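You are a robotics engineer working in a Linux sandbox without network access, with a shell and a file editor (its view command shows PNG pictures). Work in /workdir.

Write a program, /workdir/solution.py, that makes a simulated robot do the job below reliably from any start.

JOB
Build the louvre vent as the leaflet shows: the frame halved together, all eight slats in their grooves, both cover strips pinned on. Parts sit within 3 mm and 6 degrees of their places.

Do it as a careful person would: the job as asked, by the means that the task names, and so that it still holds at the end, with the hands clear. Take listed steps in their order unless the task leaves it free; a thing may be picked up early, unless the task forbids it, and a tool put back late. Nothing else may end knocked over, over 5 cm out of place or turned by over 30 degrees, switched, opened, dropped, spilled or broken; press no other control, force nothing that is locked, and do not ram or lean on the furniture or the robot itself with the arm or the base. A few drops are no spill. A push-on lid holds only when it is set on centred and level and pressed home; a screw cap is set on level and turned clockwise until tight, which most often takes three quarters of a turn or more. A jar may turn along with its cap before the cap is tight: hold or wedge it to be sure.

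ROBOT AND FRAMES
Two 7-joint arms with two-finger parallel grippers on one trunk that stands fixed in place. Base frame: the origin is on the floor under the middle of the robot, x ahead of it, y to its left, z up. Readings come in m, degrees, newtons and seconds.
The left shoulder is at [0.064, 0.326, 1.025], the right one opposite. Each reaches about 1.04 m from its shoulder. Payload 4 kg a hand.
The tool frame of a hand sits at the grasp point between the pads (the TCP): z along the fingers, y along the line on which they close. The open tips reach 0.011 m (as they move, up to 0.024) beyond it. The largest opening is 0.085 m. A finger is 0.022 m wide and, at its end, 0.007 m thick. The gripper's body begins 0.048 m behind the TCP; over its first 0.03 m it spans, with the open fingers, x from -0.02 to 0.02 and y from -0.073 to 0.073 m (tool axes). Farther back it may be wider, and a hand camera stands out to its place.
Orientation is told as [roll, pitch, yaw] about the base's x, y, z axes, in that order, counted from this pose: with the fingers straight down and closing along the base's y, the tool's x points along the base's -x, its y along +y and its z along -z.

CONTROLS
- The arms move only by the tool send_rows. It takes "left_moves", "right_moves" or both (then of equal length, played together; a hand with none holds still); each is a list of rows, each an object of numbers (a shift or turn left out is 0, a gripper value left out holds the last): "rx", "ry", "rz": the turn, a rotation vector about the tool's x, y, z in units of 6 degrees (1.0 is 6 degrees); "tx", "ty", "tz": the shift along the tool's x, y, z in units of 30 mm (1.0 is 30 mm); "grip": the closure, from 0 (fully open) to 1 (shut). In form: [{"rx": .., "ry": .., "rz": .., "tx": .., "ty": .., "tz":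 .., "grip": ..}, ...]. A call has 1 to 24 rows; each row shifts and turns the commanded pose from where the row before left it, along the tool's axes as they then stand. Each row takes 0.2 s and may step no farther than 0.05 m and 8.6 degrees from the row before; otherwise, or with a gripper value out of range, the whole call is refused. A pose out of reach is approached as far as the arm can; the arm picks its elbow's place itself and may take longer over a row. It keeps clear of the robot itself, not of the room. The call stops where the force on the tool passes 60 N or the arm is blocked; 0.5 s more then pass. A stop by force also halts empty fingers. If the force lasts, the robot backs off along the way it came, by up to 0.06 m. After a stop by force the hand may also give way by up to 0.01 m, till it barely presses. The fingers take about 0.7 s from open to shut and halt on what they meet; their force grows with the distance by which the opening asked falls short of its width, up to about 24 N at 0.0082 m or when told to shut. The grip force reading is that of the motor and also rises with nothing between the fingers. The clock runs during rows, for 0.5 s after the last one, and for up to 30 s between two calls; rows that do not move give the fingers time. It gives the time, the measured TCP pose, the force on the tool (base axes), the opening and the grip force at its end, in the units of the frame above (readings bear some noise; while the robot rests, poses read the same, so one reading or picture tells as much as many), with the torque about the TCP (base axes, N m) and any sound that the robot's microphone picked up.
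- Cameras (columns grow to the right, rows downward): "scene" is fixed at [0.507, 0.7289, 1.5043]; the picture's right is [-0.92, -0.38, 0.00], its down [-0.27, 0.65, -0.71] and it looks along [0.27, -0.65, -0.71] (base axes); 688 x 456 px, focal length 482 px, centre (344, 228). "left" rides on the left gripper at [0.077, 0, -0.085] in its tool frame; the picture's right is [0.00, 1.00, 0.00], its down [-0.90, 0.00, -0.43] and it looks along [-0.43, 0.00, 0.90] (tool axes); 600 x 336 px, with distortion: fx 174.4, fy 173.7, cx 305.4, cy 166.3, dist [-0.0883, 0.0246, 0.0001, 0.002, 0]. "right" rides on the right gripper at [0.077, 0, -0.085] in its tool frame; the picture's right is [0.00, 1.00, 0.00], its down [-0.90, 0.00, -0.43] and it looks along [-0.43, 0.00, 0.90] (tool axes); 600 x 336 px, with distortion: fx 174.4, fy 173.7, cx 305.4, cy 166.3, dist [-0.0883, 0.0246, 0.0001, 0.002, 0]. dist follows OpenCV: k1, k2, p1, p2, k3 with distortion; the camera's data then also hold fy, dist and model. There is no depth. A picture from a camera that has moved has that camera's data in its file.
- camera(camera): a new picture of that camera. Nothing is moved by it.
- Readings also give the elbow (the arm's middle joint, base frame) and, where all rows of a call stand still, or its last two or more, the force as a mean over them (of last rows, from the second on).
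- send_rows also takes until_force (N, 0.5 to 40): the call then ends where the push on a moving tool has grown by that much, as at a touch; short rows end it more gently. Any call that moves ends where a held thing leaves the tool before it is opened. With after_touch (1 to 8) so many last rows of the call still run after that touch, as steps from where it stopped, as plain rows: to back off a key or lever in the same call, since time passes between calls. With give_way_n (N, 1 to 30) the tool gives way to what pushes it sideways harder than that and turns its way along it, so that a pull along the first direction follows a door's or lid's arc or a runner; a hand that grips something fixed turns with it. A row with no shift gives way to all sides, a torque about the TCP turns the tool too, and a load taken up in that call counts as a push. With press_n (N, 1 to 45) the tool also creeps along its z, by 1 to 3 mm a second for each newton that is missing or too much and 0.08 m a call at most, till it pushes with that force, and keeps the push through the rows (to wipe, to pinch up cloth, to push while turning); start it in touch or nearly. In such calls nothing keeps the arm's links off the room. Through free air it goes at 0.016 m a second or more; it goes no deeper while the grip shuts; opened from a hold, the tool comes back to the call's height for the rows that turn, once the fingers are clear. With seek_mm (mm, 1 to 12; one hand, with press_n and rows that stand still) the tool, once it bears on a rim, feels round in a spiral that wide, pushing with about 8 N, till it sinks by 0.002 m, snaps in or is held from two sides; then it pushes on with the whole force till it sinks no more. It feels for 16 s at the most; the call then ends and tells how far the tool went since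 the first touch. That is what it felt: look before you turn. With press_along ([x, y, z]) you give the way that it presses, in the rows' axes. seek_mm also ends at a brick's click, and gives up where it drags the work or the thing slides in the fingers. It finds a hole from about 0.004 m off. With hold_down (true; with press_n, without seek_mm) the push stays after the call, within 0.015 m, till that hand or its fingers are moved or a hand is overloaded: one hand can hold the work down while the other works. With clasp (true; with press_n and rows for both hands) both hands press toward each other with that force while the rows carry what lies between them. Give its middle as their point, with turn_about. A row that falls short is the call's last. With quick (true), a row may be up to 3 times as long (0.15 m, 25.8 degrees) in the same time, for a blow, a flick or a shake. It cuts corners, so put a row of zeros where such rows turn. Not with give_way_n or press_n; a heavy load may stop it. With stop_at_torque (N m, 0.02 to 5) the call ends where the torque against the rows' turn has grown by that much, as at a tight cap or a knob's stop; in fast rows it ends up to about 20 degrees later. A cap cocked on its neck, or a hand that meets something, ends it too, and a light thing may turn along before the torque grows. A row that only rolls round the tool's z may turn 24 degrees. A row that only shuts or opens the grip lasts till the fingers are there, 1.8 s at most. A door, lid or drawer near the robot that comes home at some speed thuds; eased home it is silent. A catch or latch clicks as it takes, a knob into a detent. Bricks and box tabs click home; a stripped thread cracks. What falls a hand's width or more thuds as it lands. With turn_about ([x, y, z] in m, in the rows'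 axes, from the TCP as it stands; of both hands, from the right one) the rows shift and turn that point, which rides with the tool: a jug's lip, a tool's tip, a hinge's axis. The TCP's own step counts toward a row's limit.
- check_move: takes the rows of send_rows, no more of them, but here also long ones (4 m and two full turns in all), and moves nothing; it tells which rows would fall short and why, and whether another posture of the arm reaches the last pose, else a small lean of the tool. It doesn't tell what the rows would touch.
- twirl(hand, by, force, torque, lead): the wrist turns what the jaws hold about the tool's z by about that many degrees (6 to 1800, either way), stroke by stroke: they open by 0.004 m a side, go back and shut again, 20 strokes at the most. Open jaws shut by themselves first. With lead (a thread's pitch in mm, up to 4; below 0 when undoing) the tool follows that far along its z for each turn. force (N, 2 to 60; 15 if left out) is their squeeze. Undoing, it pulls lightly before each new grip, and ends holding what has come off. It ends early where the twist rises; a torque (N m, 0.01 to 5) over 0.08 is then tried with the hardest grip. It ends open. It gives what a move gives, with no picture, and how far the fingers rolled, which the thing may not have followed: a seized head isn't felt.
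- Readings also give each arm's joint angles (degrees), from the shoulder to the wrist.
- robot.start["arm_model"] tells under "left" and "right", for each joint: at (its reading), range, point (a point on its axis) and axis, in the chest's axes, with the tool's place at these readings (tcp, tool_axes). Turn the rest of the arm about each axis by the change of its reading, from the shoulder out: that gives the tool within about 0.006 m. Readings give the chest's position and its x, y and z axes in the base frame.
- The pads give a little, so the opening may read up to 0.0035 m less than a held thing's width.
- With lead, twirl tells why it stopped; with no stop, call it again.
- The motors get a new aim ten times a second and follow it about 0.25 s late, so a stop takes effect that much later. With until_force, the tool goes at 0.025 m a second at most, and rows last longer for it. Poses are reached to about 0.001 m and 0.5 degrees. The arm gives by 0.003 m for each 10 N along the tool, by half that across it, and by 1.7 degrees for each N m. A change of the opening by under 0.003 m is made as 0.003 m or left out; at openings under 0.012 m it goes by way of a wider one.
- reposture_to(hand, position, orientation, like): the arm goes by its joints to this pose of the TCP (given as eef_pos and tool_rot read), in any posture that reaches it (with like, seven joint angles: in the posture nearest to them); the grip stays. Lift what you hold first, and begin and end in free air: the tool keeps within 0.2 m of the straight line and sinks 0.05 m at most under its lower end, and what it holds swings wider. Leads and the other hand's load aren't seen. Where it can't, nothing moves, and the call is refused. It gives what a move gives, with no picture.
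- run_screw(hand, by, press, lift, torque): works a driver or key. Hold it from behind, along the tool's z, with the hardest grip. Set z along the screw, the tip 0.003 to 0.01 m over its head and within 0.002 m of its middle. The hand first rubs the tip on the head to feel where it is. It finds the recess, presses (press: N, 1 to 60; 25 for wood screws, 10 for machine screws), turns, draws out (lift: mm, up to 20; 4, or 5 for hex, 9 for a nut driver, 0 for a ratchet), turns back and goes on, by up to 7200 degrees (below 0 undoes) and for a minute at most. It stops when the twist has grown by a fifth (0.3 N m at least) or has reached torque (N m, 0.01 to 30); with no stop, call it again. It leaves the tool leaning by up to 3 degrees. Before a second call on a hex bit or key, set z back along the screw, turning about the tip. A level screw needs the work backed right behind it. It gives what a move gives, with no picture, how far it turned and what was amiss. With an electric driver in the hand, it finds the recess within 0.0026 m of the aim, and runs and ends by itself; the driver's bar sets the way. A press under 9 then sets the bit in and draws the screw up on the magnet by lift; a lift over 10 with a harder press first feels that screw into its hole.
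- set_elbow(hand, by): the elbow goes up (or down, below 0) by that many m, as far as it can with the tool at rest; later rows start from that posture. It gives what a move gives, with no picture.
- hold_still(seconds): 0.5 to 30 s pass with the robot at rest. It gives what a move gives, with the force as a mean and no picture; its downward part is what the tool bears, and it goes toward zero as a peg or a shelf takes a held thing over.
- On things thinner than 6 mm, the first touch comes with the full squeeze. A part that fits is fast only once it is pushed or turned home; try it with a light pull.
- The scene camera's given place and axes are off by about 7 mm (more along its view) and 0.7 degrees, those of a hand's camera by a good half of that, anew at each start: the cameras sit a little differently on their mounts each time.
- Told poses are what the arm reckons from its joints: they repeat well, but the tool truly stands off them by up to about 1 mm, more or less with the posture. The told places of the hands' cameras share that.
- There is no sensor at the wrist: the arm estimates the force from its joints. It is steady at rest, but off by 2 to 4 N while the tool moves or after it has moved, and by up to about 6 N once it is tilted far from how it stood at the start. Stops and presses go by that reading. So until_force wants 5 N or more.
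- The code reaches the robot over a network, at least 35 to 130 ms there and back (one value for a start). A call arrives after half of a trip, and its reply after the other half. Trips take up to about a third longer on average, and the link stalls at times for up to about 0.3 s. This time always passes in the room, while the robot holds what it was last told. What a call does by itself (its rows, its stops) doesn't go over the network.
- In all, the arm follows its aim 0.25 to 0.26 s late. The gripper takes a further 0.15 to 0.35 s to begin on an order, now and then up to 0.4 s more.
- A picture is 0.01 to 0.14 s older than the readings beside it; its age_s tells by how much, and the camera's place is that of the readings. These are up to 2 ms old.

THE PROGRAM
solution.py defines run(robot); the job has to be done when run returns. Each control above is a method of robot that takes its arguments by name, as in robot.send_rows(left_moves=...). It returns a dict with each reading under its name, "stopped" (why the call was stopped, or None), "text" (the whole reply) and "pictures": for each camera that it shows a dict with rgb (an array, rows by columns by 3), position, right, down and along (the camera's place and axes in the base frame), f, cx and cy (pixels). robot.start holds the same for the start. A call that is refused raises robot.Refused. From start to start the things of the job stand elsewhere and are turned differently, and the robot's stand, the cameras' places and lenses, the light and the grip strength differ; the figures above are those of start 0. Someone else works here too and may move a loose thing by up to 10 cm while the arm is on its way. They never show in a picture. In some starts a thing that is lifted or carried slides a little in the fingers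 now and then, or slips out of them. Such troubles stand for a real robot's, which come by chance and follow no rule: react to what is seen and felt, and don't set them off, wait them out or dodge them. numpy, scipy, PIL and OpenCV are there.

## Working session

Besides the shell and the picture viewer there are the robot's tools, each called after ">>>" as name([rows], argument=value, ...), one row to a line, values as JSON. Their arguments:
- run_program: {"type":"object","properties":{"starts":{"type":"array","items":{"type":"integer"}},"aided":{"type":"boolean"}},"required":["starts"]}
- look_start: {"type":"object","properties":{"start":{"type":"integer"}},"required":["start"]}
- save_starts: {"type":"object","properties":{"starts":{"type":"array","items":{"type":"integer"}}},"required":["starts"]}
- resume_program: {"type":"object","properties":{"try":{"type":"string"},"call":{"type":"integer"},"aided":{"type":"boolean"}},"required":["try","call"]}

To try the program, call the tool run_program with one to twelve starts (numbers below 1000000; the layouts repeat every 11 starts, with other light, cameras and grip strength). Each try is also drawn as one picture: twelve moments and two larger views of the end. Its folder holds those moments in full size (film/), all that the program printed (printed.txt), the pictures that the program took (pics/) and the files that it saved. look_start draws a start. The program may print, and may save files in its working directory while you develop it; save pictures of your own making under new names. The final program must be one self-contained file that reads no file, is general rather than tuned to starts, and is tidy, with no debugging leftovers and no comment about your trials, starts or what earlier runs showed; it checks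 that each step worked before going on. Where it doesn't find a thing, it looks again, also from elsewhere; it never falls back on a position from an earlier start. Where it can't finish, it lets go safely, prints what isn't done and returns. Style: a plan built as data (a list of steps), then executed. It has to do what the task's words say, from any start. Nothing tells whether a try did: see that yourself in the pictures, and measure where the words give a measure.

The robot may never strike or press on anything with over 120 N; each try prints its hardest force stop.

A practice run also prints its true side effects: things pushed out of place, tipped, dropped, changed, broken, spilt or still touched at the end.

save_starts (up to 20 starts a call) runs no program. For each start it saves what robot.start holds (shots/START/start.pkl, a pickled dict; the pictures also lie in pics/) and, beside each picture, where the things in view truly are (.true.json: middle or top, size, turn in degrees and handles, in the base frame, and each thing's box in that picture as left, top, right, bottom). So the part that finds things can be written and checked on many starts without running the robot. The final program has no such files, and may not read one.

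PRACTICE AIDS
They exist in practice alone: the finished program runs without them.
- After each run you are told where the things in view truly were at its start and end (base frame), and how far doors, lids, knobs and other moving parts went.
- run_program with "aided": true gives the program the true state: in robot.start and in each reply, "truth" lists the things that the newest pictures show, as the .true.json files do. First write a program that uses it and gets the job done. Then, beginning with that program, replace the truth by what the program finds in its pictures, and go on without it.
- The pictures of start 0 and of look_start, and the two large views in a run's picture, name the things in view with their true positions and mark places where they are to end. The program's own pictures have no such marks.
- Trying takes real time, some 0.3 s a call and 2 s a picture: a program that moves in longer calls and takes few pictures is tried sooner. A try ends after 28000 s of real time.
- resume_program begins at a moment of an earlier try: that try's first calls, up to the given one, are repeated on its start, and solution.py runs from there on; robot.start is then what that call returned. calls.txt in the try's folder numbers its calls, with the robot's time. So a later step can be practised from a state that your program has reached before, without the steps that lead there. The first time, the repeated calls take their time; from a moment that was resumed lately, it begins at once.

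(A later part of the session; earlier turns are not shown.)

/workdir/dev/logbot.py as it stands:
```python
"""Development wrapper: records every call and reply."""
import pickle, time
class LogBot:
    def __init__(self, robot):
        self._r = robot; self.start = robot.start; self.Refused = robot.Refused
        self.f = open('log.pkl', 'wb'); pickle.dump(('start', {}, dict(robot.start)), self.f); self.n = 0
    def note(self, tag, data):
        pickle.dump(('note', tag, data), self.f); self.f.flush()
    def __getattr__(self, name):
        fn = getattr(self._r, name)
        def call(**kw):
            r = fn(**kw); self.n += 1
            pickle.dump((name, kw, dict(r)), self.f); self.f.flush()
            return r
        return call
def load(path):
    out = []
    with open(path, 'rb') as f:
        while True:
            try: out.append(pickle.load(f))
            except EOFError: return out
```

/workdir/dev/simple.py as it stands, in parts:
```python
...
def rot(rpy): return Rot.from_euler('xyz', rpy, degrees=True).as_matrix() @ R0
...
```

View /workdir/v/a.png

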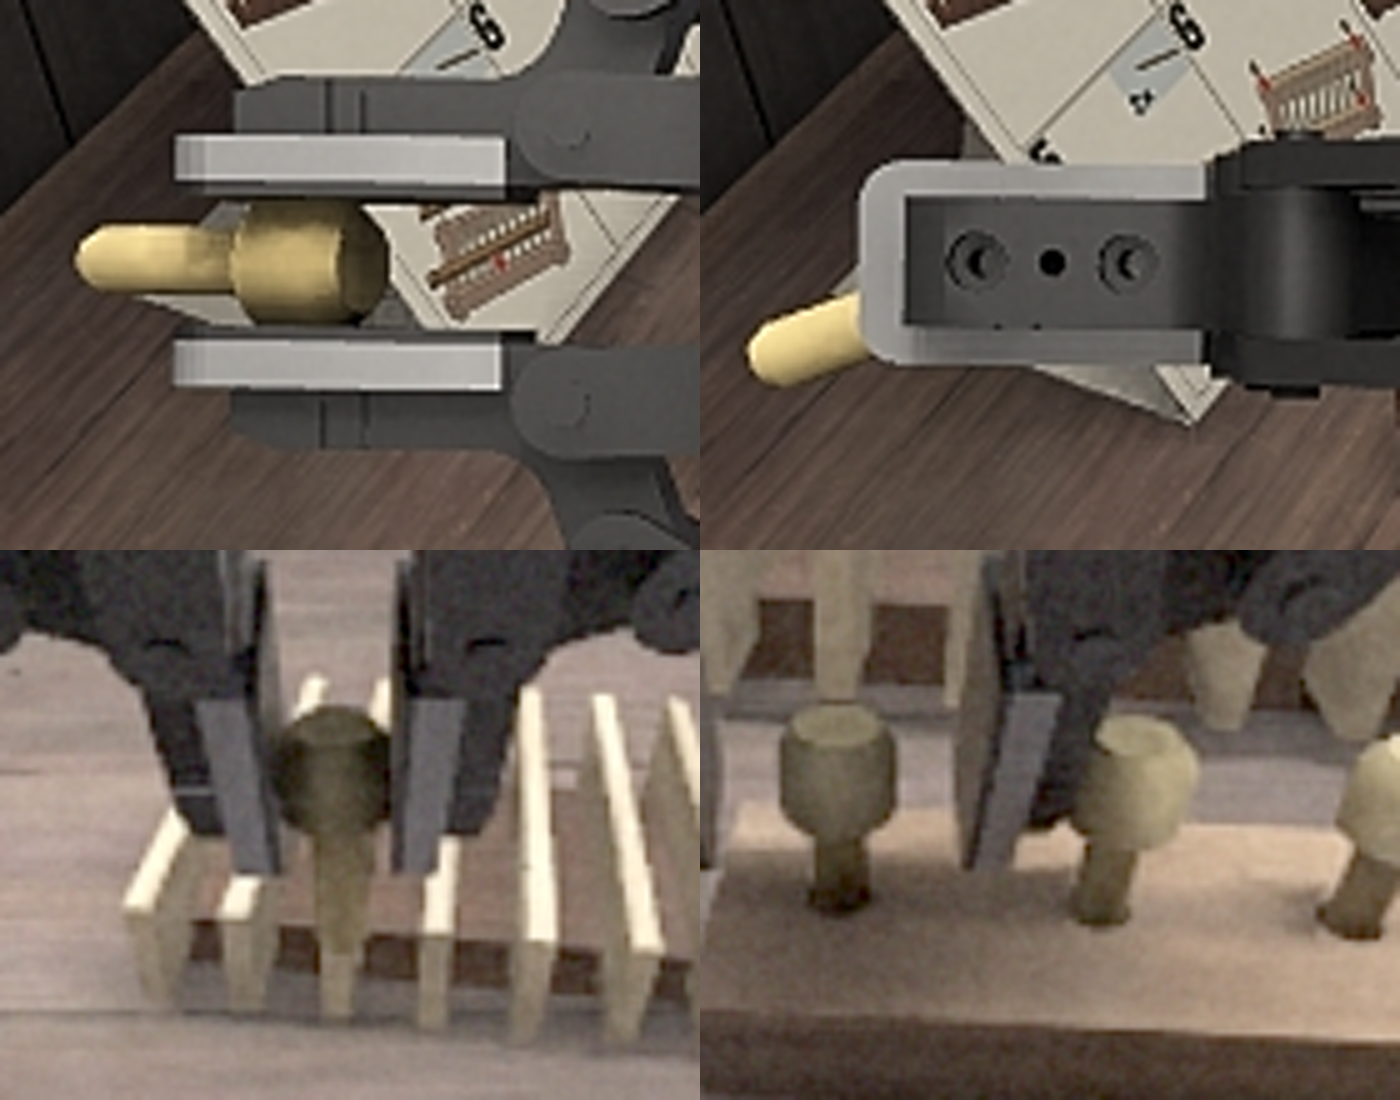

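```bash
cd /workdir; python - <<'E'
import json,pickle
j=json.load(open('shots/0/pics/000_scene.true.json'))
for k,v in j.items():
    if k!='things':print(k,v)
for t in j['things']:print(t)
import sys;sys.path.insert(0,'dev')
from logbot import load
L=load('runs/005_start0/log.pkl')
for n,kw,r in L[1:8]:
    print(n,{k:(v if len(str(v))<200 else '...') for k,v in kw.items()},list(r.keys()))
print(L[4][2]['text'])
s=pickle.load(open('shots/0/start.pkl','rb'));print(s['arm_model']);print({k:v for k,v in s['pictures']['left'].items() if k!='rgb'})
E
cat runs/005_start0/calls.txt; cat dev/lay.py; ls v
```

```text
time_s 0.0
{'name': 'far vent side', 'centre': [0.849, -0.017, 0.762], 'size': [0.328, 0.02, 0.044], 'yaw': -93.0, 'tilt': 0, 'foot_top_z': [0.74, 0.784], 'box': [289, 155, 363, 257]}
{'name': 'near vent side', 'centre': [0.565, 0.029, 0.762], 'size': [0.328, 0.02, 0.044], 'yaw': -94.0, 'tilt': 0, 'foot_top_z': [0.74, 0.784], 'box': [411, 196, 474, 318]}
{'name': 'vent end', 'centre': [0.797, -0.232, 0.762], 'size': [0.02, 0.208, 0.044], 'yaw': -95.0, 'tilt': 0, 'foot_top_z': [0.74, 0.784], 'box': [345, 136, 423, 177]}
{'name': 'cover strip', 'centre': [0.755, -0.345, 0.746], 'size': [0.328, 0.026, 0.012], 'yaw': -2.0, 'tilt': 0, 'foot_top_z': [0.74, 0.752], 'box': [354, 123, 471, 161]}
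{'name': 'vent end', 'centre': [0.721, -0.297, 0.762], 'size': [0.02, 0.208, 0.044], 'yaw': -90.0, 'tilt': 0, 'foot_top_z': [0.74, 0.784], 'box': [379, 131, 460, 167]}
{'name': 'cover strip', 'centre': [0.768, -0.446, 0.746], 'size': [0.328, 0.026, 0.012], 'yaw': 6.0, 'tilt': 0, 'foot_top_z': [0.74, 0.752], 'box': [360, 109, 475, 135]}
{'name': 'louvre slat', 'centre': [0.773, 0.446, 0.769], 'size': [0.008, 0.152, 0.042], 'yaw': -98.0, 'tilt': 0, 'foot_top_z': [0.748, 0.79], 'box': [216, 357, 296, 417]}
{'name': 'louvre slat', 'centre': [0.769, 0.418, 0.769], 'size': [0.008, 0.152, 0.042], 'yaw': -98.0, 'tilt': 0, 'foot_top_z': [0.748, 0.79], 'box': [227, 344, 306, 402]}
{'name': 'louvre slat', 'centre': [0.766, 0.389, 0.769], 'size': [0.008, 0.152, 0.042], 'yaw': -98.0, 'tilt': 0, 'foot_top_z': [0.748, 0.79], 'box': [238, 331, 316, 387]}
{'name': 'louvre slat', 'centre': [0.762, 0.36, 0.769], 'size': [0.008, 0.152, 0.042], 'yaw': -98.0, 'tilt': 0, 'foot_top_z': [0.748, 0.79], 'box': [249, 319, 325, 374]}
{'name': 'louvre slat', 'centre': [0.758, 0.331, 0.769], 'size': [0.008, 0.152, 0.042], 'yaw': -98.0, 'tilt': 0, 'foot_top_z': [0.748, 0.79], 'box': [259, 308, 334, 361]}
{'name': 'louvre slat', 'centre': [0.754, 0.303, 0.769], 'size': [0.008, 0.152, 0.042], 'yaw': -98.0, 'tilt': 0, 'foot_top_z': [0.748, 0.79], 'box': [269, 296, 342, 348]}
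{'name': 'louvre slat', 'centre': [0.75, 0.274, 0.769], 'size': [0.008, 0.152, 0.042], 'yaw': -98.0, 'tilt': 0, 'foot_top_z': [0.748, 0.79], 'box': [278, 286, 351, 336]}
{'name': 'louvre slat', 'centre': [0.746, 0.245, 0.769], 'size': [0.008, 0.152, 0.042], 'yaw': -98.0, 'tilt': 0, 'foot_top_z': [0.748, 0.79], 'box': [287, 275, 359, 324]}
{'name': 'headed pin', 'centre': [0.606, 0.396, 0.769], 'size': [0.016, 0.016, 0.038], 'yaw': -94.0, 'tilt': 0, 'foot_top_z': [0.75, 0.788], 'box': [358, 389, 368, 404]}
{'name': 'headed pin', 'centre': [0.603, 0.358, 0.769], 'size': [0.016, 0.016, 0.038], 'yaw': -94.0, 'tilt': 0, 'foot_top_z': [0.75, 0.788], 'box': [368, 369, 378, 384]}
send_rows {'right_moves': '...'} ['stopped', 'text', 'time_s', 'left_eef_pos', 'left_tool_rot', 'left_contact_force', 'left_moment', 'left_width', 'left_finger_force', 'left_joint angles', 'left_elbow', 'right_eef_pos', 'right_tool_rot', 'right_contact_force', 'right_moment', 'right_width', 'right_finger_force', 'right_joint angles', 'right_elbow', "right joints allow a turn about the tool's z of", 'chest position', 'chest axes', 'pictures']
reposture_to {'hand': 'left', 'position': [0.48, 0.27, 1.05], 'orientation': [0, 0, 0], 'like': [-27.5, 25.8, -60.2, 78.8, 22.3, 87.8, 149.1]} ['stopped', 'text', 'time_s', 'left_eef_pos', 'left_tool_rot', 'left_contact_force', 'left_moment', 'left_width', 'left_finger_force', 'left_joint angles', 'left_elbow', 'right_eef_pos', 'right_tool_rot', 'right_contact_force', 'right_moment', 'right_width', 'right_finger_force', 'right_joint angles', 'right_elbow', 'chest position', 'chest axes', 'pictures']
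send_rows {'left_moves': '...'} ['stopped', 'text', 'time_s', 'left_eef_pos', 'left_tool_rot', 'left_contact_force', 'left_moment', 'left_width', 'left_finger_force', 'left_joint angles', 'left_elbow', 'right_eef_pos', 'right_tool_rot', 'right_contact_force', 'right_moment', 'right_width', 'right_finger_force', 'right_joint angles', 'right_elbow', "left joints allow a turn about the tool's z of", 'chest position', 'chest axes', 'pictures']
send_rows {'left_moves': [{'tx': -0.018950289062457142, 'ty': 0.009999351696544973, 'tz': -0.013563392811164308, 'rx': -0.02236699865287198, 'ry': -1.3667276344303556e-05, 'rz': -0.015661541063867388, 'grip': 0.6}]} ['stopped', 'text', 'time_s', 'left_eef_pos', 'left_tool_rot', 'left_contact_force', 'left_moment', 'left_width', 'left_finger_force', 'left_joint angles', 'left_elbow', 'right_eef_pos', 'right_tool_rot', 'right_contact_force', 'right_moment', 'right_width', 'right_finger_force', 'right_joint angles', 'right_elbow', "left joints allow a turn about the tool's z of", 'chest position', 'chest axes', 'pictures']
camera {'camera': 'left'} ['stopped', 'text', 'taken', 'pictures']
send_rows {'left_moves': '...'} ['stopped', 'text', 'time_s', 'left_eef_pos', 'left_tool_rot', 'left_contact_force', 'left_moment', 'left_width', 'left_finger_force', 'left_joint angles', 'left_elbow', 'right_eef_pos', 'right_tool_rot', 'right_contact_force', 'right_moment', 'right_width', 'right_finger_force', 'right_joint angles', 'right_elbow', "left joints allow a turn about the tool's z of", 'chest position', 'chest axes', 'pictures']
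send_rows {'left_moves': [{'tx': -0.013798413740088125, 'ty': 0.026678014800325237, 'tz': -0.01896830851036327, 'rx': -0.005700335722094479, 'ry': 4.463486871988634e-16, 'rz': -0.01566154367976514}]} ['stopped', 'text', 'time_s', 'left_eef_pos', 'left_tool_rot', 'left_contact_force', 'left_moment', 'left_width', 'left_finger_force', 'left_joint angles', 'left_elbow', 'right_eef_pos', 'right_tool_rot', 'right_contact_force', 'right_moment', 'right_width', 'right_finger_force', 'right_joint angles', 'right_elbow', "left joints allow a turn about the tool's z of", 'chest position', 'chest axes', 'pictures']
time_s: 13.3
left_eef_pos: [0.6027, 0.3975, 0.8404]
left_tool_rot: [0.0, -20.0, -0.1]
left_contact_force: [0.7, -0.4, 0.2]
left_moment: [0.02, -0.04, 0.07]
left_width: 0.0343
left_finger_force: 0.2
left_joint angles: [-37.7, 43.8, -45.2, 104.0, 56.7, 32.7, 140.6]
left_elbow: [0.2832, 0.5121, 1.3321]
right_eef_pos: [0.45, -0.3496, 0.9994]
right_tool_rot: [0.0, 0.0, 0.0]
right_contact_force: [-0.7, 1.4, -1.0]
right_moment: [-0.12, -0.09, -0.04]
right_width: 0.0852
right_finger_force: 0.0
right_joint angles: [-21.9, 15.8, -24.2, 98.6, 6.9, 67.2, 175.8]
right_elbow: [0.1611, -0.377, 1.43]
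left joints allow a turn about the tool's z of: [40.0, -360.0]
chest position: [-0.0001, 0.0001, 1.0249]
chest axes: [[1.0, 0.0, 0.0], [0.0, 1.0, 0.0], [0.0, 0.0, 1.0]]
{'left': {'at': [138.99, -44.9, 81.58, 86.04, 44.92, 98.73, 127.81], 'range': [[-175.0, 175.0], [-126.0, 126.0], [-175.0, 175.0], [2.0, 145.0], [-175.0, 175.0], [-117.0, 117.0], [-175.0, 175.0]], 'point': [[0.06, 0.33, -0.1284], [0.0635, 0.3259, 0.0], [0.1798, 0.4186, 0.149], [0.2878, 0.5138, 0.3025], [0.4102, 0.3488, 0.3387], [0.4743, 0.266, 0.3548], [0.4741, 0.2658, 0.1873]], 'axis': [[0.0, 0.0, -1.0], [0.6562, -0.7546, 0.0], [0.5326, 0.4631, 0.7084], [0.6249, 0.3493, -0.6982], [0.6062, -0.7806, 0.1521], [0.7898, 0.6133, -0.0004], [-0.0001, -0.0006, -1.0]], 'slides': [False, False, False, False, False, False, False], 'tcp': [0.4741, 0.2658, 0.0453], 'tool_axes': [[-1.0, -0.0004, 0.0001], [-0.0004, 1.0, -0.0006], [-0.0001, -0.0006, -1.0]]}, 'right': {'at': [8.34, 20.36, -30.64, 77.16, 10.25, 85.22, 141.74], 'range': [[-175.0, 175.0], [-126.0, 126.0], [-175.0, 175.0], [2.0, 145.0], [-175.0, 175.0], [-117.0, 117.0], [-175.0, 175.0]], 'point': [[0.06, -0.33, -0.1284], [0.0608, -0.3353, 0.0], [0.1341, -0.331, 0.1972], [0.2027, -0.3154, 0.3956], [0.362, -0.1818, 0.3793], [0.4448, -0.1163, 0.3705], [0.4447, -0.1162, 0.203]], 'axis': [[0.0, 0.0, 1.0], [-0.145, 0.9894, 0.0], [-0.3442, -0.0505, -0.9375], [-0.5976, 0.782, 0.1773], [-0.7826, -0.617, 0.0835], [-0.6191, 0.7853, 0.0], [0.0001, 0.0001, 1.0]], 'slides': [False, False, False, False, False, False, False], 'tcp': [0.4447, -0.1162, 0.061], 'tool_axes': [[-1.0, 0.0001, 0.0001], [0.0001, 1.0, -0.0001], [-0.0001, -0.0001, -1.0]]}}
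{'position': array([0.3979, 0.2656, 1.1551]), 'right': array([ 0.001 ,  1.    , -0.0022]), 'down': array([0.9028, 0.    , 0.43  ]), 'along': array([ 0.43  , -0.0024, -0.9028]), 'f': 174.4, 'cx': 305.4, 'cy': 166.3, 'fy': 173.7, 'dist': array([-0.0883,  0.0246,  0.0001,  0.002 ,  0.    ]), 'model': 'radial', 'age_s': 0.032}
1 2.1 s send_rows
2 10.4 s reposture_to
3 12.6 s send_rows
4 13.3 s send_rows
5 13.3 s camera
6 14.5 s send_rows
7 15.2 s send_rows
8 15.3 s camera
9 16.6 s send_rows
10 17.4 s send_rows
11 18.1 s send_rows
12 19.3 s send_rows
13 20.0 s send_rows
14 20.1 s camera
15 22.0 s send_rows
16 22.7 s send_rows
17 29.4 s reposture_to
18 29.4 s camera
19 41.1 s reposture_to
20 41.2 s camera
import pickle,numpy as np,cv2
out=[]
for i in range(12):
    p=pickle.load(open(f'/workdir/shots/{i}/start.pkl','rb'))['pictures']['scene']
    Y,X=np.meshgrid(np.arange(.55,-.55,-.002),np.arange(1.0,.45,-.002))
    P=np.stack([X,Y,X*0+.758],-1)-p['position'];z=P@p['along']
    im=cv2.remap(p['rgb'],(p['f']*(P@p['right'])/z+p['cx']).astype('f'),(p['f']*(P@p['down'])/z+p['cy']).astype('f'),cv2.INTER_CUBIC)[:,:,::-1].copy()
    for x in np.arange(.5,1,.1):cv2.line(im,(0,int((1-x)*500)),(550,int((1-x)*500)),(0,160,0),1)
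    for y in np.arange(-.5,.51,.1):cv2.line(im,(int((.55-y)*500),0),(int((.55-y)*500),275),(0,160,0) if abs(y)>.01 else (255,255,0),1)
    cv2.putText(im,str(i),(5,20),0,.7,(0,255,255),2);out.append(im)
cv2.imwrite('/workdir/v/a.png',np.vstack([np.hstack(out[i:i+3]) for i in range(0,12,3)]))
a.png
b.png
c.png
```

View /workdir/start0/pics/000_scene.png

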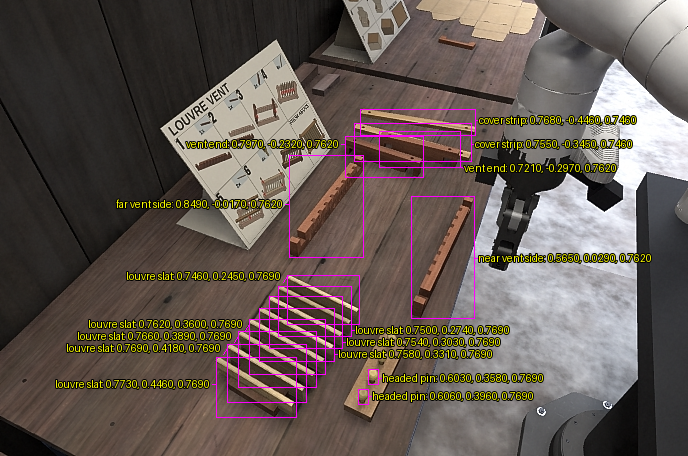

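```bash
cd /workdir; python dev/lay.py; python - <<'E'
import json,glob
for i in range(11):
    T={}
    for c in('scene','left','right'):
        for t in json.load(open(f'shots/{i}/pics/000_{c}.true.json'))['things']:
            T[(t['name'],tuple(t['centre']))]=t
    o={}
    for (n,c),t in T.items():o.setdefault(n,[]).append((int(c[0]*1000),int(c[1]*1000),int(t['yaw'])))
    sl=sorted(o.get('louvre slat',[]),key=lambda a:a[1])
    print(i,'far',o.get('far vent side'),'near',o.get('near vent side'),'end',o.get('vent end'),'strip',o.get('cover strip'),'\n    slats',len(sl),sl[:1],sl[-1:],'pin',o.get('headed pin'),[k for k in o if k not in('far vent side','near vent side','vent end','cover strip','louvre slat','headed pin')])
E
```

```text
0 far [(849, -17, -93)] near [(565, 29, -94)] end [(797, -232, -95), (721, -297, -90)] strip [(755, -345, -2), (768, -446, 6)] 
    slats 8 [(746, 245, -98)] [(773, 446, -98)] pin [(606, 396, -94), (603, 358, -94)] []
1 far [(838, -18, -103)] near [(655, 26, -91)] end [(692, -223, -90), (733, -277, -92)] strip [(755, -344, -3), (726, -429, 8)] 
    slats 8 [(733, 249, -91)] [(736, 452, -91)] pin [(581, 366, -78), (589, 329, -78)] []
2 far [(824, -16, -79)] near [(568, 28, -92)] end [(801, -229, -92), (687, -285, -93)] strip [(770, -338, -3), (694, -419, -1)] 
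    slats 8 [(757, 237, -81)] [(726, 437, -81)] pin [(613, 347, -89), (613, 309, -89)] []
3 far [(775, 2, -91)] near [(631, -16, -90)] end [(732, -232, -86), (739, -277, -89)] strip [(811, -351, 1), (767, -419, 4)] 
    slats 8 [(764, 258, -94)] [(778, 460, -94)] pin [(613, 386, -76), (623, 349, -76)] []
4 far [(788, -19, -77)] near [(695, 14, -85)] end [(679, -232, -93), (681, -276, -90)] strip [(850, -345, 3), (719, -443, -16)] 
    slats 8 [(757, 234, -93)] [(769, 437, -93)] pin [(575, 372, -92), (574, 334, -92)] []
5 far [(791, -26, -110)] near [(603, -15, -105)] end [(692, -224, -91), (663, -278, -97)] strip [(723, -334, 0), (784, -430, -10)] 
    slats 8 [(724, 205, -102)] [(767, 404, -102)] pin [(569, 306, -82), (575, 268, -82)] []
6 far [(860, 5, -93)] near [(701, -22, -97)] end [(657, -230, -85), (742, -279, -88)] strip [(742, -352, -1), (720, -427, -7)] 
    slats 8 [(739, 218, -104)] [(788, 415, -104)] pin [(623, 380, -90), (624, 342, -90)] []
7 far [(821, -30, -116)] near [(657, 29, -75)] end [(724, -234, -94), (749, -289, -90)] strip [(732, -338, -4), (791, -426, -1)] 
    slats 8 [(761, 230, -94)] [(776, 433, -94)] pin [(615, 399, -90), (615, 361, -90)] []
8 far [(794, -25, -104)] near [(626, -37, -108)] end [(736, -229, -88), (717, -283, -83)] strip [(738, -343, 1), (800, -453, 12)] 
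    slats 8 [(727, 219, -92)] [(736, 422, -92)] pin [(577, 283, -93), (575, 246, -93)] []
9 far [(775, -27, -97)] near [(693, 14, -91)] end [(757, -237, -89), (698, -281, -90)] strip [(778, -340, -4), (814, -418, 1)] 
    slats 8 [(743, 245, -101)] [(782, 444, -101)] pin [(573, 252, -88), (575, 214, -88)] []
10 far [(828, -22, -96)] near [(637, 0, -98)] end [(752, -223, -91), (739, -288, -96)] strip [(717, -347, 1), (829, -441, -13)] 
    slats 8 [(764, 196, -95)] [(781, 398, -95)] pin [(614, 376, -92), (612, 338, -92)] []
```

View /workdir/v/a.png

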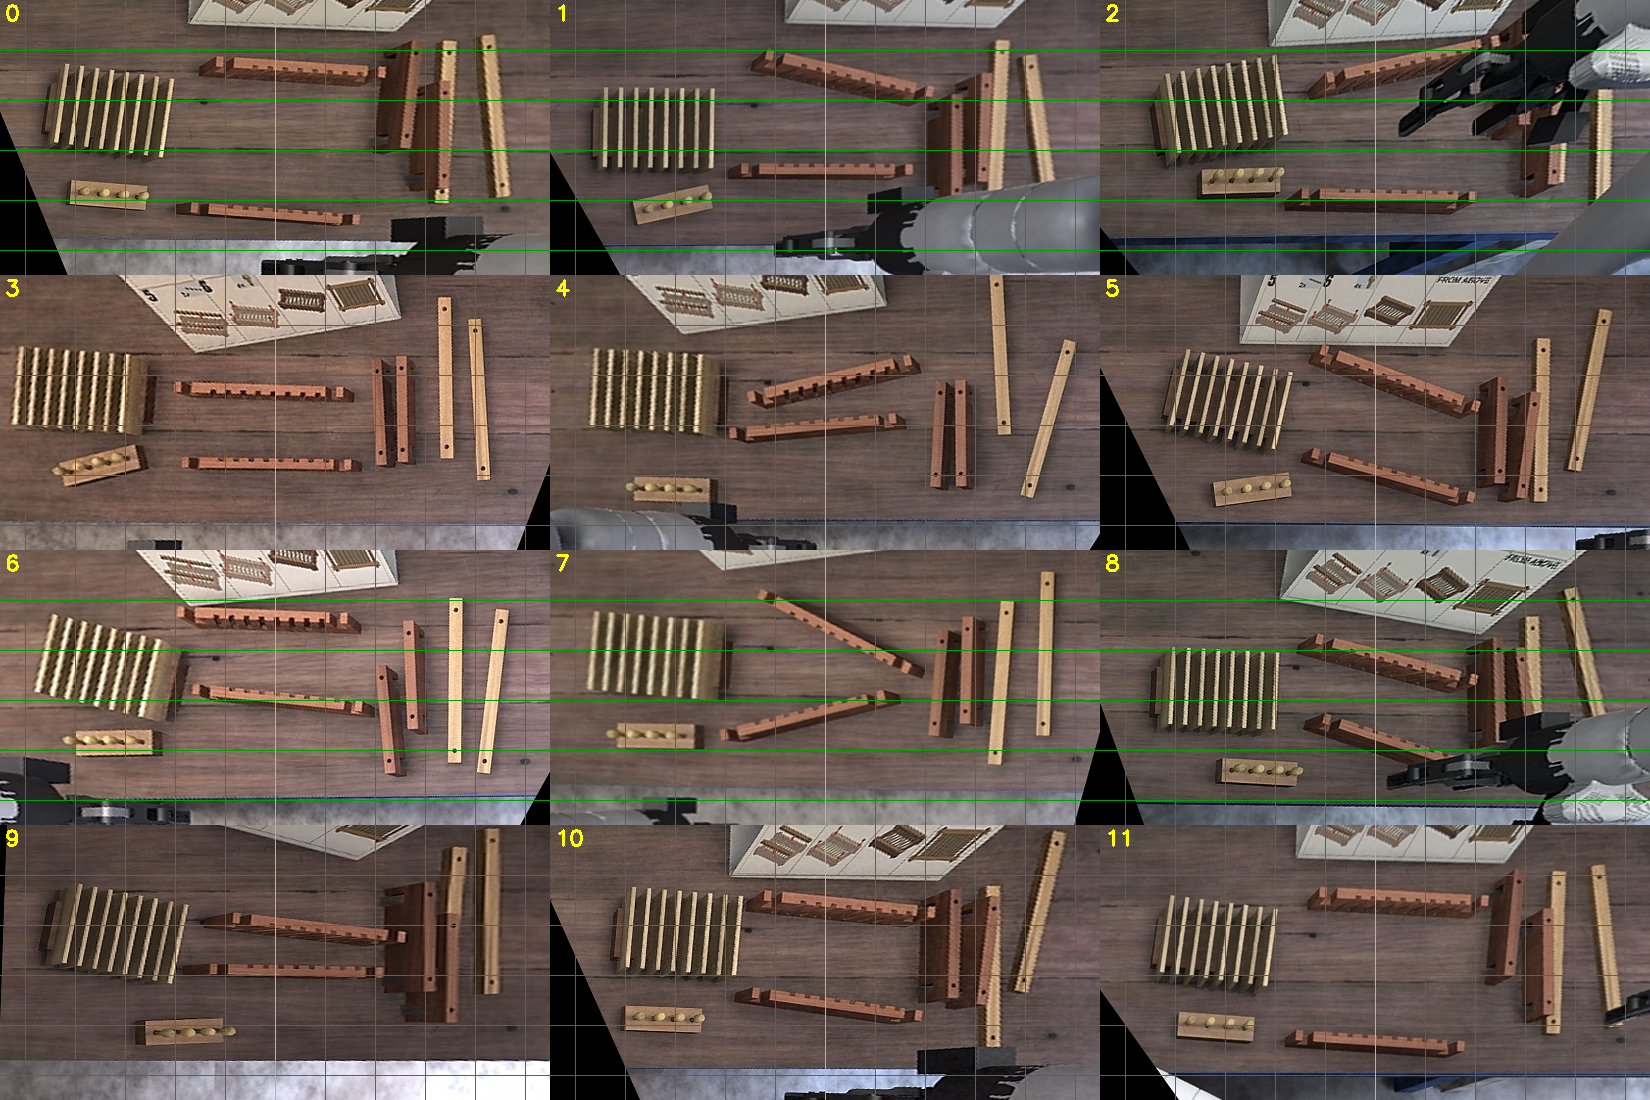

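```bash
cd /workdir; python - <<'E'
import json,pickle,numpy as np,cv2,sys
sys.path.insert(0,'dev')
from meas import proj
np.set_printoptions(precision=0,suppress=True,linewidth=220)
ims=[]
for i in range(20):
    s=pickle.load(open(f'shots/{i}/start.pkl','rb'))
    T=[t for c in('scene','left','right') for t in json.load(open(f'shots/{i}/pics/000_{c}.true.json'))['things']]
    print(i,sorted({t['foot_top_z'][0] for t in T}),s['chest position'],s['left_eef_pos'],s['right_eef_pos'],s['left_tool_rot'],s['right_tool_rot'],np.array(s['left_joint angles']))
    ims.append(s['pictures']['right']['rgb'][::-1,::-1,::-1][40:300,100:500])
cv2.imwrite('v/a.png',np.vstack([np.hstack(ims[k:k+4]) for k in range(0,20,4)]))
E
```

```text
0 [0.74, 0.748, 0.75] [-0.0001, 0.0001, 1.0249] [0.4743, 0.2655, 1.07] [0.4446, -0.1164, 1.0858] [0.0, 0.0, 0.0] [0.0, 0.0, 0.0] [139. -45.  82.  86.  45.  99. 128.]
1 [0.74, 0.748, 0.75] [-0.0001, -0.0, 1.0248] [0.4833, 0.2485, 1.0307] [0.5112, -0.1845, 1.0021] [0.0, 0.0, 0.0] [0.0, -0.1, -0.1] [ -5.  19. -22.  87.   8.  75. 162.]
2 [0.74, 0.748, 0.75] [0.0002, -0.0, 1.0248] [0.4809, 0.253, 1.0869] [0.4517, -0.087, 1.0758] [0.0, 0.0, 0.0] [0.0, 0.0, -0.1] [-28.  26. -60.  79.  22.  88. 149.]
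3 [0.74, 0.748, 0.75] [-0.0002, 0.0001, 1.0247] [0.2699, 0.608, 1.0932] [0.4374, -0.1414, 1.0589] [0.0, 0.0, 0.0] [0.0, 0.0, 0.0] [ -55.    5.   -2.   92.    0.   82. -127.]
4 [0.74, 0.748, 0.75] [0.0002, 0.0, 1.0249] [0.4779, 0.2576, 1.0565] [0.4466, -0.1095, 1.0417] [-0.1, 0.0, 0.0] [0.0, 0.0, 0.0] [-23.  22. -47.  84.  16.  80. 155.]
5 [0.74, 0.748, 0.75] [0.0, 0.0001, 1.025] [0.285, 0.5967, 1.0778] [0.4362, -0.1448, 1.0639] [0.0, 0.0, 0.0] [0.0, 0.0, 0.0] [ -48.    5.    2.   95.   -0.   80. -130.]
6 [0.74, 0.748, 0.75] [0.0001, 0.0, 1.0248] [0.3558, 0.7001, 1.0186] [0.4532, -0.076, 1.0623] [0.1, 0.0, 0.0] [0.1, 0.0, 0.0] [ -54.   24.   -4.   81.    2.   75. -130.]
7 [0.74, 0.748, 0.75] [-0.0, -0.0001, 1.0248] [0.2786, 0.6021, 1.0981] [0.4424, -0.1234, 1.0415] [0.0, 0.0, 0.0] [0.0, 0.0, 0.1] [ -51.    5.    0.   92.    0.   83. -128.]
8 [0.74, 0.748, 0.75] [0.0, -0.0001, 1.0249] [0.4928, 0.2287, 1.0582] [0.5211, -0.1524, 1.0072] [0.0, 0.0, -0.1] [0.0, 0.0, 0.0] [-26.  33. -69.  80.  31.  87. 139.]
9 [0.74, 0.748, 0.75] [-0.0001, 0.0, 1.0247] [0.3634, 0.6934, 1.0112] [0.529, -0.1264, 1.0151] [0.0, 0.0, 0.1] [0.1, 0.0, -0.2] [ -53.   24.   -3.   82.    1.   74. -131.]
10 [0.74, 0.748, 0.75] [-0.0001, 0.0, 1.0247] [0.4667, 0.2778, 1.04] [0.4424, -0.1249, 1.086] [0.0, 0.0, -0.1] [0.0, 0.0, -0.1] [136. -47.  81.  92.  46.  95. 127.]
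11 [0.74, 0.748, 0.75] [0.0001, 0.0, 1.025] [0.3517, 0.7016, 1.0348] [0.514, -0.1775, 1.0372] [0.1, 0.1, 0.0] [0.0, 0.0, 0.0] [ -39.   23.   20.   80.   -8.   78. -121.]
12 [0.74, 0.748, 0.75] [-0.0002, 0.0, 1.0248] [0.4366, 0.3244, 1.0667] [0.5317, -0.1134, 1.0065] [0.0, -0.1, 0.1] [0.0, 0.0, 0.0] [124. -42.  77.  94.  41.  96. 133.]
13 [0.74, 0.748, 0.75] [-0.0, 0.0003, 1.0248] [0.4812, 0.2526, 1.0615] [0.5341, -0.0991, 1.0041] [0.1, -0.1, -0.1] [-0.1, -0.1, 0.0] [-22.  23. -47.  83.  17.  82. 154.]
14 [0.74, 0.748, 0.75] [0.0001, -0.0001, 1.0248] [0.5364, 0.376, 1.0132] [0.5212, -0.154, 1.023] [0.0, 0.0, -0.1] [0.2, 0.0, 0.0] [  29.   32.   59.   82.  -28.   81. -150.]
15 [0.74, 0.748, 0.75] [0.0, -0.0002, 1.0248] [0.4844, 0.2463, 1.0546] [0.4471, -0.1066, 1.0528] [-0.2, -0.1, 0.0] [-0.1, 0.0, 0.0] [-13.  20. -34.  84.  11.  79. 158.]
16 [0.74, 0.748, 0.75] [0.0, -0.0001, 1.0246] [0.4802, 0.2543, 1.0498] [0.503, -0.2054, 1.0184] [-0.1, 0.0, 0.0] [-0.1, 0.0, 0.1] [141. -47.  82.  88.  47.  97. 125.]
17 [0.74, 0.748, 0.75] [0.0, 0.0002, 1.0247] [0.4595, 0.2897, 1.0895] [0.5251, -0.1393, 0.9958] [0.0, 0.0, -0.1] [0.1, 0.0, 0.0] [-32.  19. -53.  83.  15.  85. 159.]
18 [0.74, 0.748, 0.75] [-0.0, -0.0001, 1.0249] [0.5167, 0.3781, 1.0776] [0.5127, -0.1792, 1.0059] [0.0, 0.0, 0.1] [0.0, 0.1, 0.0] [  27.   25.   53.   77.  -20.   88. -156.]
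19 [0.74, 0.748, 0.75] [-0.0, -0.0, 1.0249] [0.4481, 0.3069, 1.0746] [0.528, -0.1257, 1.0041] [-0.2, -0.1, 0.0] [0.1, -0.1, 0.1] [-47.  40. -95.  88.  40.  95. 135.]
```

View /workdir/v/a.png

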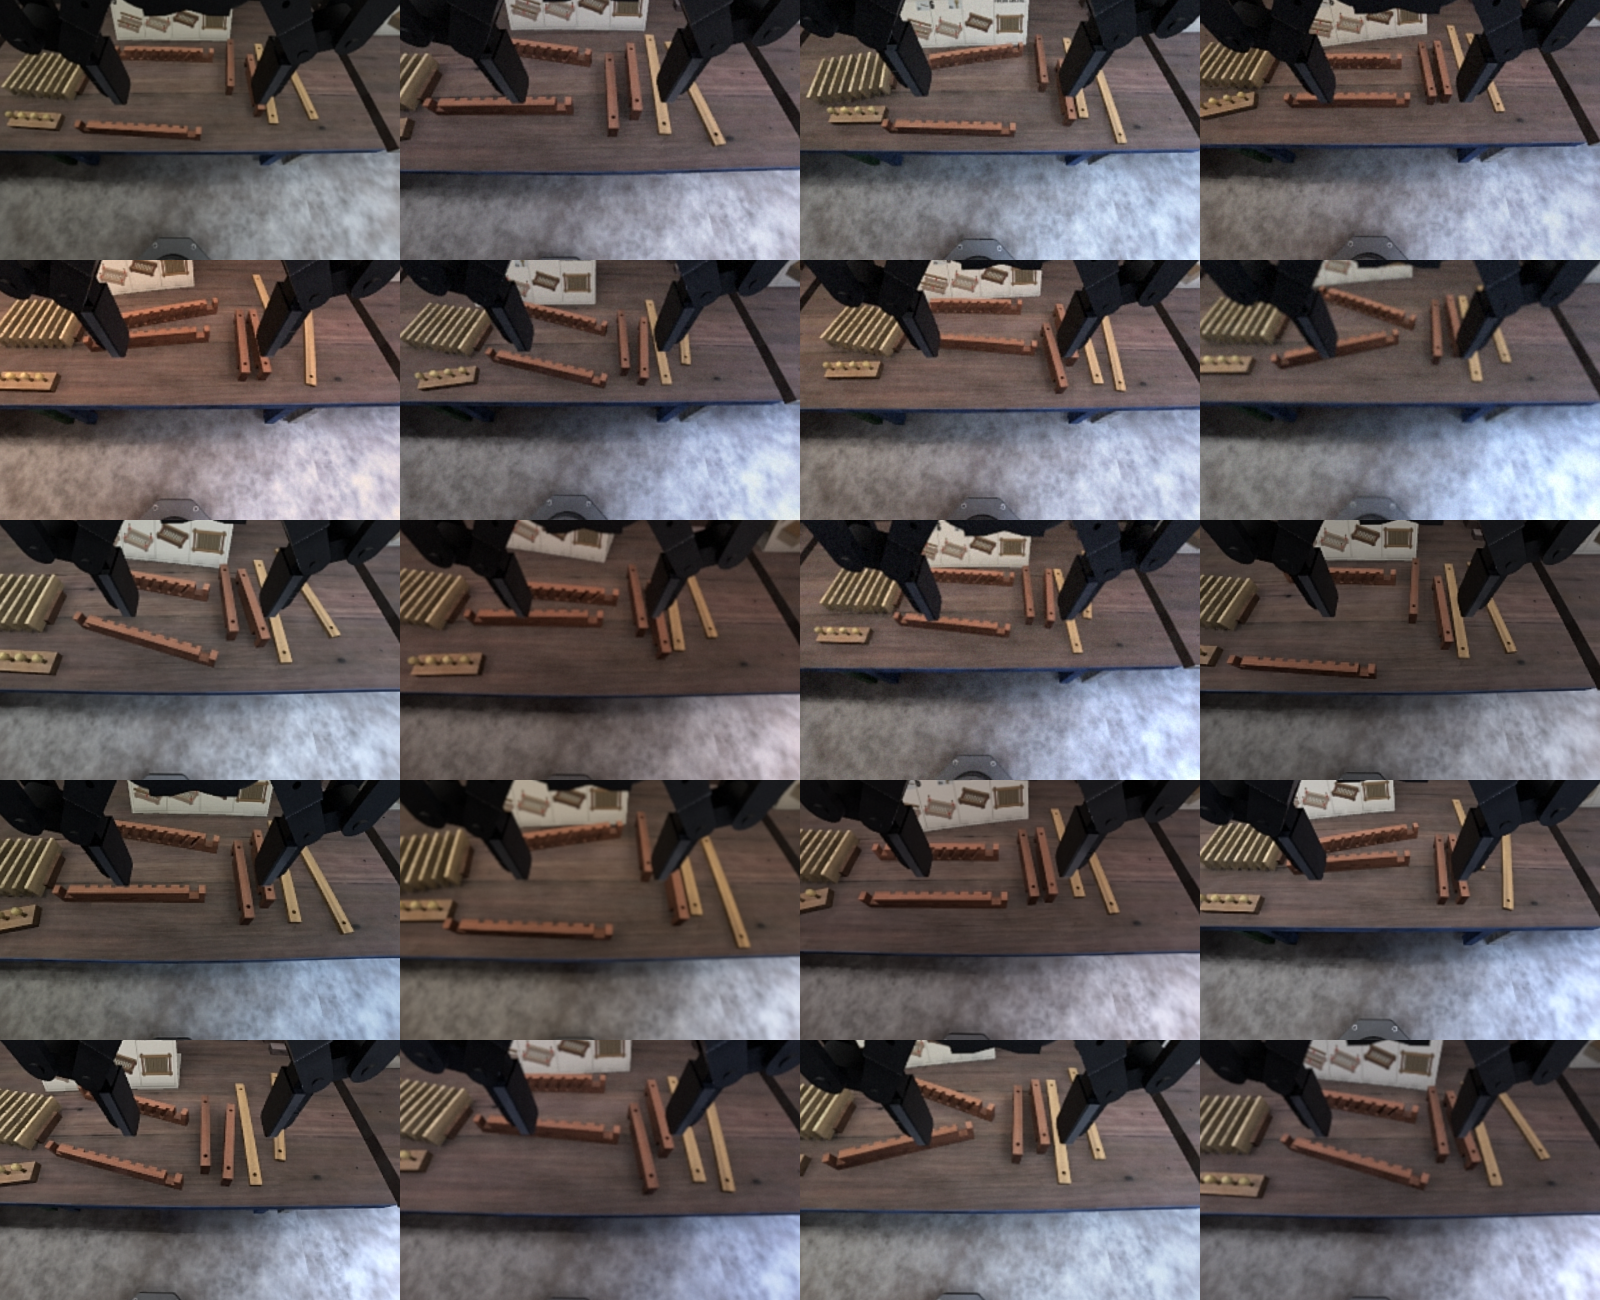

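```bash
cd /workdir; python - <<'E'
import sys;sys.path.insert(0,'dev')
from logbot import load
from simple import *
import glob
np.set_printoptions(precision=2,suppress=True,linewidth=200)
for f in sorted(glob.glob('runs/*/log.pkl')):
    L=load(f);last=L[0][2];D={'left':[],'right':[]}
    for n,kw,r in L:
        if n=='note':continue
        if 'left_eef_pos' in r:last=r
        for h in D:
            if h in r.get('pictures',{}):
                p=r['pictures'][h];D[h].append((np.array(last[h+'_eef_pos'])*1e3,rot(last[h+'_tool_rot']),np.array(p['position'])*1e3,np.array([p['right'],p['down'],p['along']]).T))
    for h,d in D.items():
        if len(d)<4:continue
        A=np.vstack([np.c_[C,np.eye(3)] for p,R,c,C in d]);b=np.concatenate([c-p for p,R,c,C in d])
        x=np.linalg.lstsq(A,b,rcond=None)[0];print(f,h,len(d),x,'res',(A@x-b).std())
        M=Rot.from_matrix([R.T@C for p,R,c,C in d]);m=M.mean();print(m.apply(x[:3]),m.as_matrix().round(4).tolist(),np.degrees((M*m.inv()).as_rotvec()).std(0))
        print((A@x-b).reshape(-1,3).T)
E
```

```text
runs/003_start0/log.pkl left 13 [  -0.07  -32.85 -109.54    0.49   -0.05    0.23] res 0.13568566467105106
[ 76.83   0.13 -84.71] [[-0.001, -0.9025, -0.4307], [1.0, -0.0003, -0.0017], [0.0014, -0.4307, 0.9025]] [0.05 0.07 0.05]
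[[ 0.14 -0.08 -0.22 -0.03  0.01 -0.03 -0.05 -0.03 -0.05  0.31  0.01 -0.09  0.1 ]
 [ 0.05  0.05 -0.04  0.01  0.02  0.08  0.02  0.02  0.02  0.12 -0.16 -0.07 -0.13]
 [-0.1  -0.01  0.21 -0.   -0.3  -0.35  0.21  0.21  0.21 -0.08  0.05 -0.15  0.1 ]]
runs/003_start0/log.pkl right 14 [  -0.1   -32.92 -109.49    0.49    0.58   -0.64] res 0.17479581676676717
[ 76.88   0.05 -84.62] [[-0.001, -0.9024, -0.4308], [1.0, -0.0005, -0.0012], [0.0009, -0.4308, 0.9024]] [0.05 0.08 0.04]
[[-0.02  0.17  0.07  0.05  0.35 -0.04 -0.38  0.19  0.11 -0.16  0.06 -0.19 -0.1  -0.1 ]
 [-0.07 -0.02 -0.26  0.02  0.15 -0.04 -0.37  0.1   0.24  0.03  0.03 -0.24  0.22  0.22]
 [-0.06  0.14  0.13 -0.03 -0.03 -0.12 -0.06 -0.05 -0.31 -0.01 -0.13  0.45  0.08 -0.02]]
runs/005_start0/log.pkl left 4 [  -2.66  -33.37 -109.33    0.74    2.55    0.75] res 0.11479946277756631
[ 77.16  -2.45 -84.35] [[-0.0007, -0.9028, -0.4301], [1.0, 0.0002, -0.0019], [0.0018, -0.4301, 0.9028]] [0.02 0.03 0.01]
[[-0.    0.05  0.01 -0.06]
 [ 0.06  0.    0.19 -0.26]
 [ 0.01 -0.16  0.02  0.14]]
```

```bash
mkdir -p /workdir/src && cd /workdir && cat > src/a_geom.py <<'E'
"""Builds the louvre vent: halved frame, eight slats, two cover strips, four pins.

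Lengths are in mm and angles in degrees. Poses are 4x4 matrices. In the vent's own axes X runs from
the near side to the far side, Y along the sides to the left and Z up.
"""
import itertools

import cv2
import numpy as np
from scipy.spatial.transform import Rotation


# ---------------------------------------------------------------- poses

def shift(x=0.0, y=0.0, z=0.0):
    pose = np.eye(4)
    pose[:3, 3] = x, y, z
    return pose


def turn(axis, degrees):
    pose = np.eye(4)
    pose[:3, :3] = Rotation.from_euler(axis, degrees, degrees=True).as_matrix()
    return pose


def twist(vector):
    """The pose of a shift (mm) and a rotation vector (degrees)."""
    pose = shift(*vector[:3])
    pose[:3, :3] = Rotation.from_rotvec(vector[3:], degrees=True).as_matrix()
    return pose


def untwist(pose):
    return np.r_[pose[:3, 3], Rotation.from_matrix(pose[:3, :3]).as_rotvec(degrees=True)]


def blend(start, end, share):
    pose = start @ twist(share * untwist(inv(start) @ end) * [0, 0, 0, 1, 1, 1])
    pose[:3, 3] += share * (end - start)[:3, 3]
    return pose


def carry(pose, points):
    return np.asarray(points, float) @ pose[:3, :3].T + pose[:3, 3]


def heading(pose):
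    return np.degrees(np.arctan2(pose[1, 0], pose[0, 0]))


inv = np.linalg.inv
norm = np.linalg.norm
DOWN = np.diag([-1.0, 1.0, -1.0, 1.0])


def stance(yaw=0.0, lean=0.0, roll=0.0):
    """A tool orientation; a lean about the closing axis lowers the camera's side of the hand."""
    return turn('z', yaw) @ turn('x', roll) @ turn('y', -lean) @ DOWN


class Trouble(Exception):
    """A step did not work as planned."""
E
cat > src/c_hand.py <<'E'


# ---------------------------------------------------------------- hands

class Hand:
    """One arm with its gripper and camera."""

    def __init__(self, robot, name):
        self.robot, self.name = robot, name
        self.read(robot.start)
        self.aim = self.pose

    def read(self, reply):
        value = lambda key: np.array(reply[f'{self.name}_{key}'], float)
        self.pose = shift(*1000 * value('eef_pos')) @ turn('xyz', value('tool_rot')) @ DOWN
        self.width, self.force = 1000 * value('width'), value('contact_force')

    def reposture(self, goal, like):
        angles = Rotation.from_matrix((goal @ DOWN)[:3, :3]).as_euler('xyz', degrees=True)
        self.read(self.robot.reposture_to(hand=self.name, position=(goal[:3, 3] / 1000).tolist(),
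                                          orientation=angles.tolist(), like=list(like)))
        self.aim = self.pose

    def move(self, *goals, opening=None, pace=45.0, **stops):
        rows, last = [], self.aim
        for goal in goals:
            start, way = last, untwist(inv(last) @ goal)
            count = int(max(norm(way[:3]) / pace, norm(way[3:]) / 8)) + 1
            for index in range(count):
                pose = blend(start, goal, (index + 1) / count)
                step = untwist(inv(last) @ pose) / [30, 30, 30, 6, 6, 6]
                row = dict(zip(('tx', 'ty', 'tz', 'rx', 'ry', 'rz'), step.tolist()))
                if opening is not None:
                    row['grip'] = 1 - opening / 85
                rows.append(row)
                last = pose
        for first in range(0, len(rows), 24):
            reply = self.robot.send_rows(**{f'{self.name}_moves': rows[first:first + 24]}, **stops)
            self.read(reply)
            if reply['stopped']:
                self.aim = self.pose
                return reply['stopped']
        self.aim = last
E
cat > dev/exp_survey.py <<'E'

import sys
sys.path.insert(0,'/workdir/dev')
from logbot import LogBot
np.set_printoptions(precision=2,suppress=True,linewidth=200)
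HOME={'left':(shift(480,330,1040)@stance(20),(-27,26,-60,79,22,88,135)),'right':(shift(480,-330,1040)@stance(-20),(-15,18,-25,90,8,75,150))}
SURVEY={'right':[(660,-130,950,0,12,0),(700,-250,880,-20,30,15),(690,-380,940,-90,0,12),(720,-260,870,-170,-25,0),(690,-70,900,-90,-20,15)],
'left':[(660,290,950,0,12,0),(680,390,930,90,0,-12),(720,330,860,10,28,-15),(660,60,870,-10,25,35)]}
def run(robot):
    robot=LogBot(robot)
    H={h:Hand(robot,h) for h in('left','right')}
    for h in('right','left'):H[h].reposture(*HOME[h]);print(h,untwist(inv(HOME[h][0])@H[h].pose))
    for h in('right','left'):
        for x,y,z,*a in SURVEY[h]:
            g=shift(x,y,z)@stance(*a)
            s=H[h].move(g,opening=0);print(h,s,untwist(inv(g)@H[h].pose));robot.camera(camera=h)
        H[h].move(HOME[h][0])
E
cat src/a_geom.py src/c_hand.py dev/exp_survey.py > solution.py; python -c "import solution"
```

```text
(no output)
```

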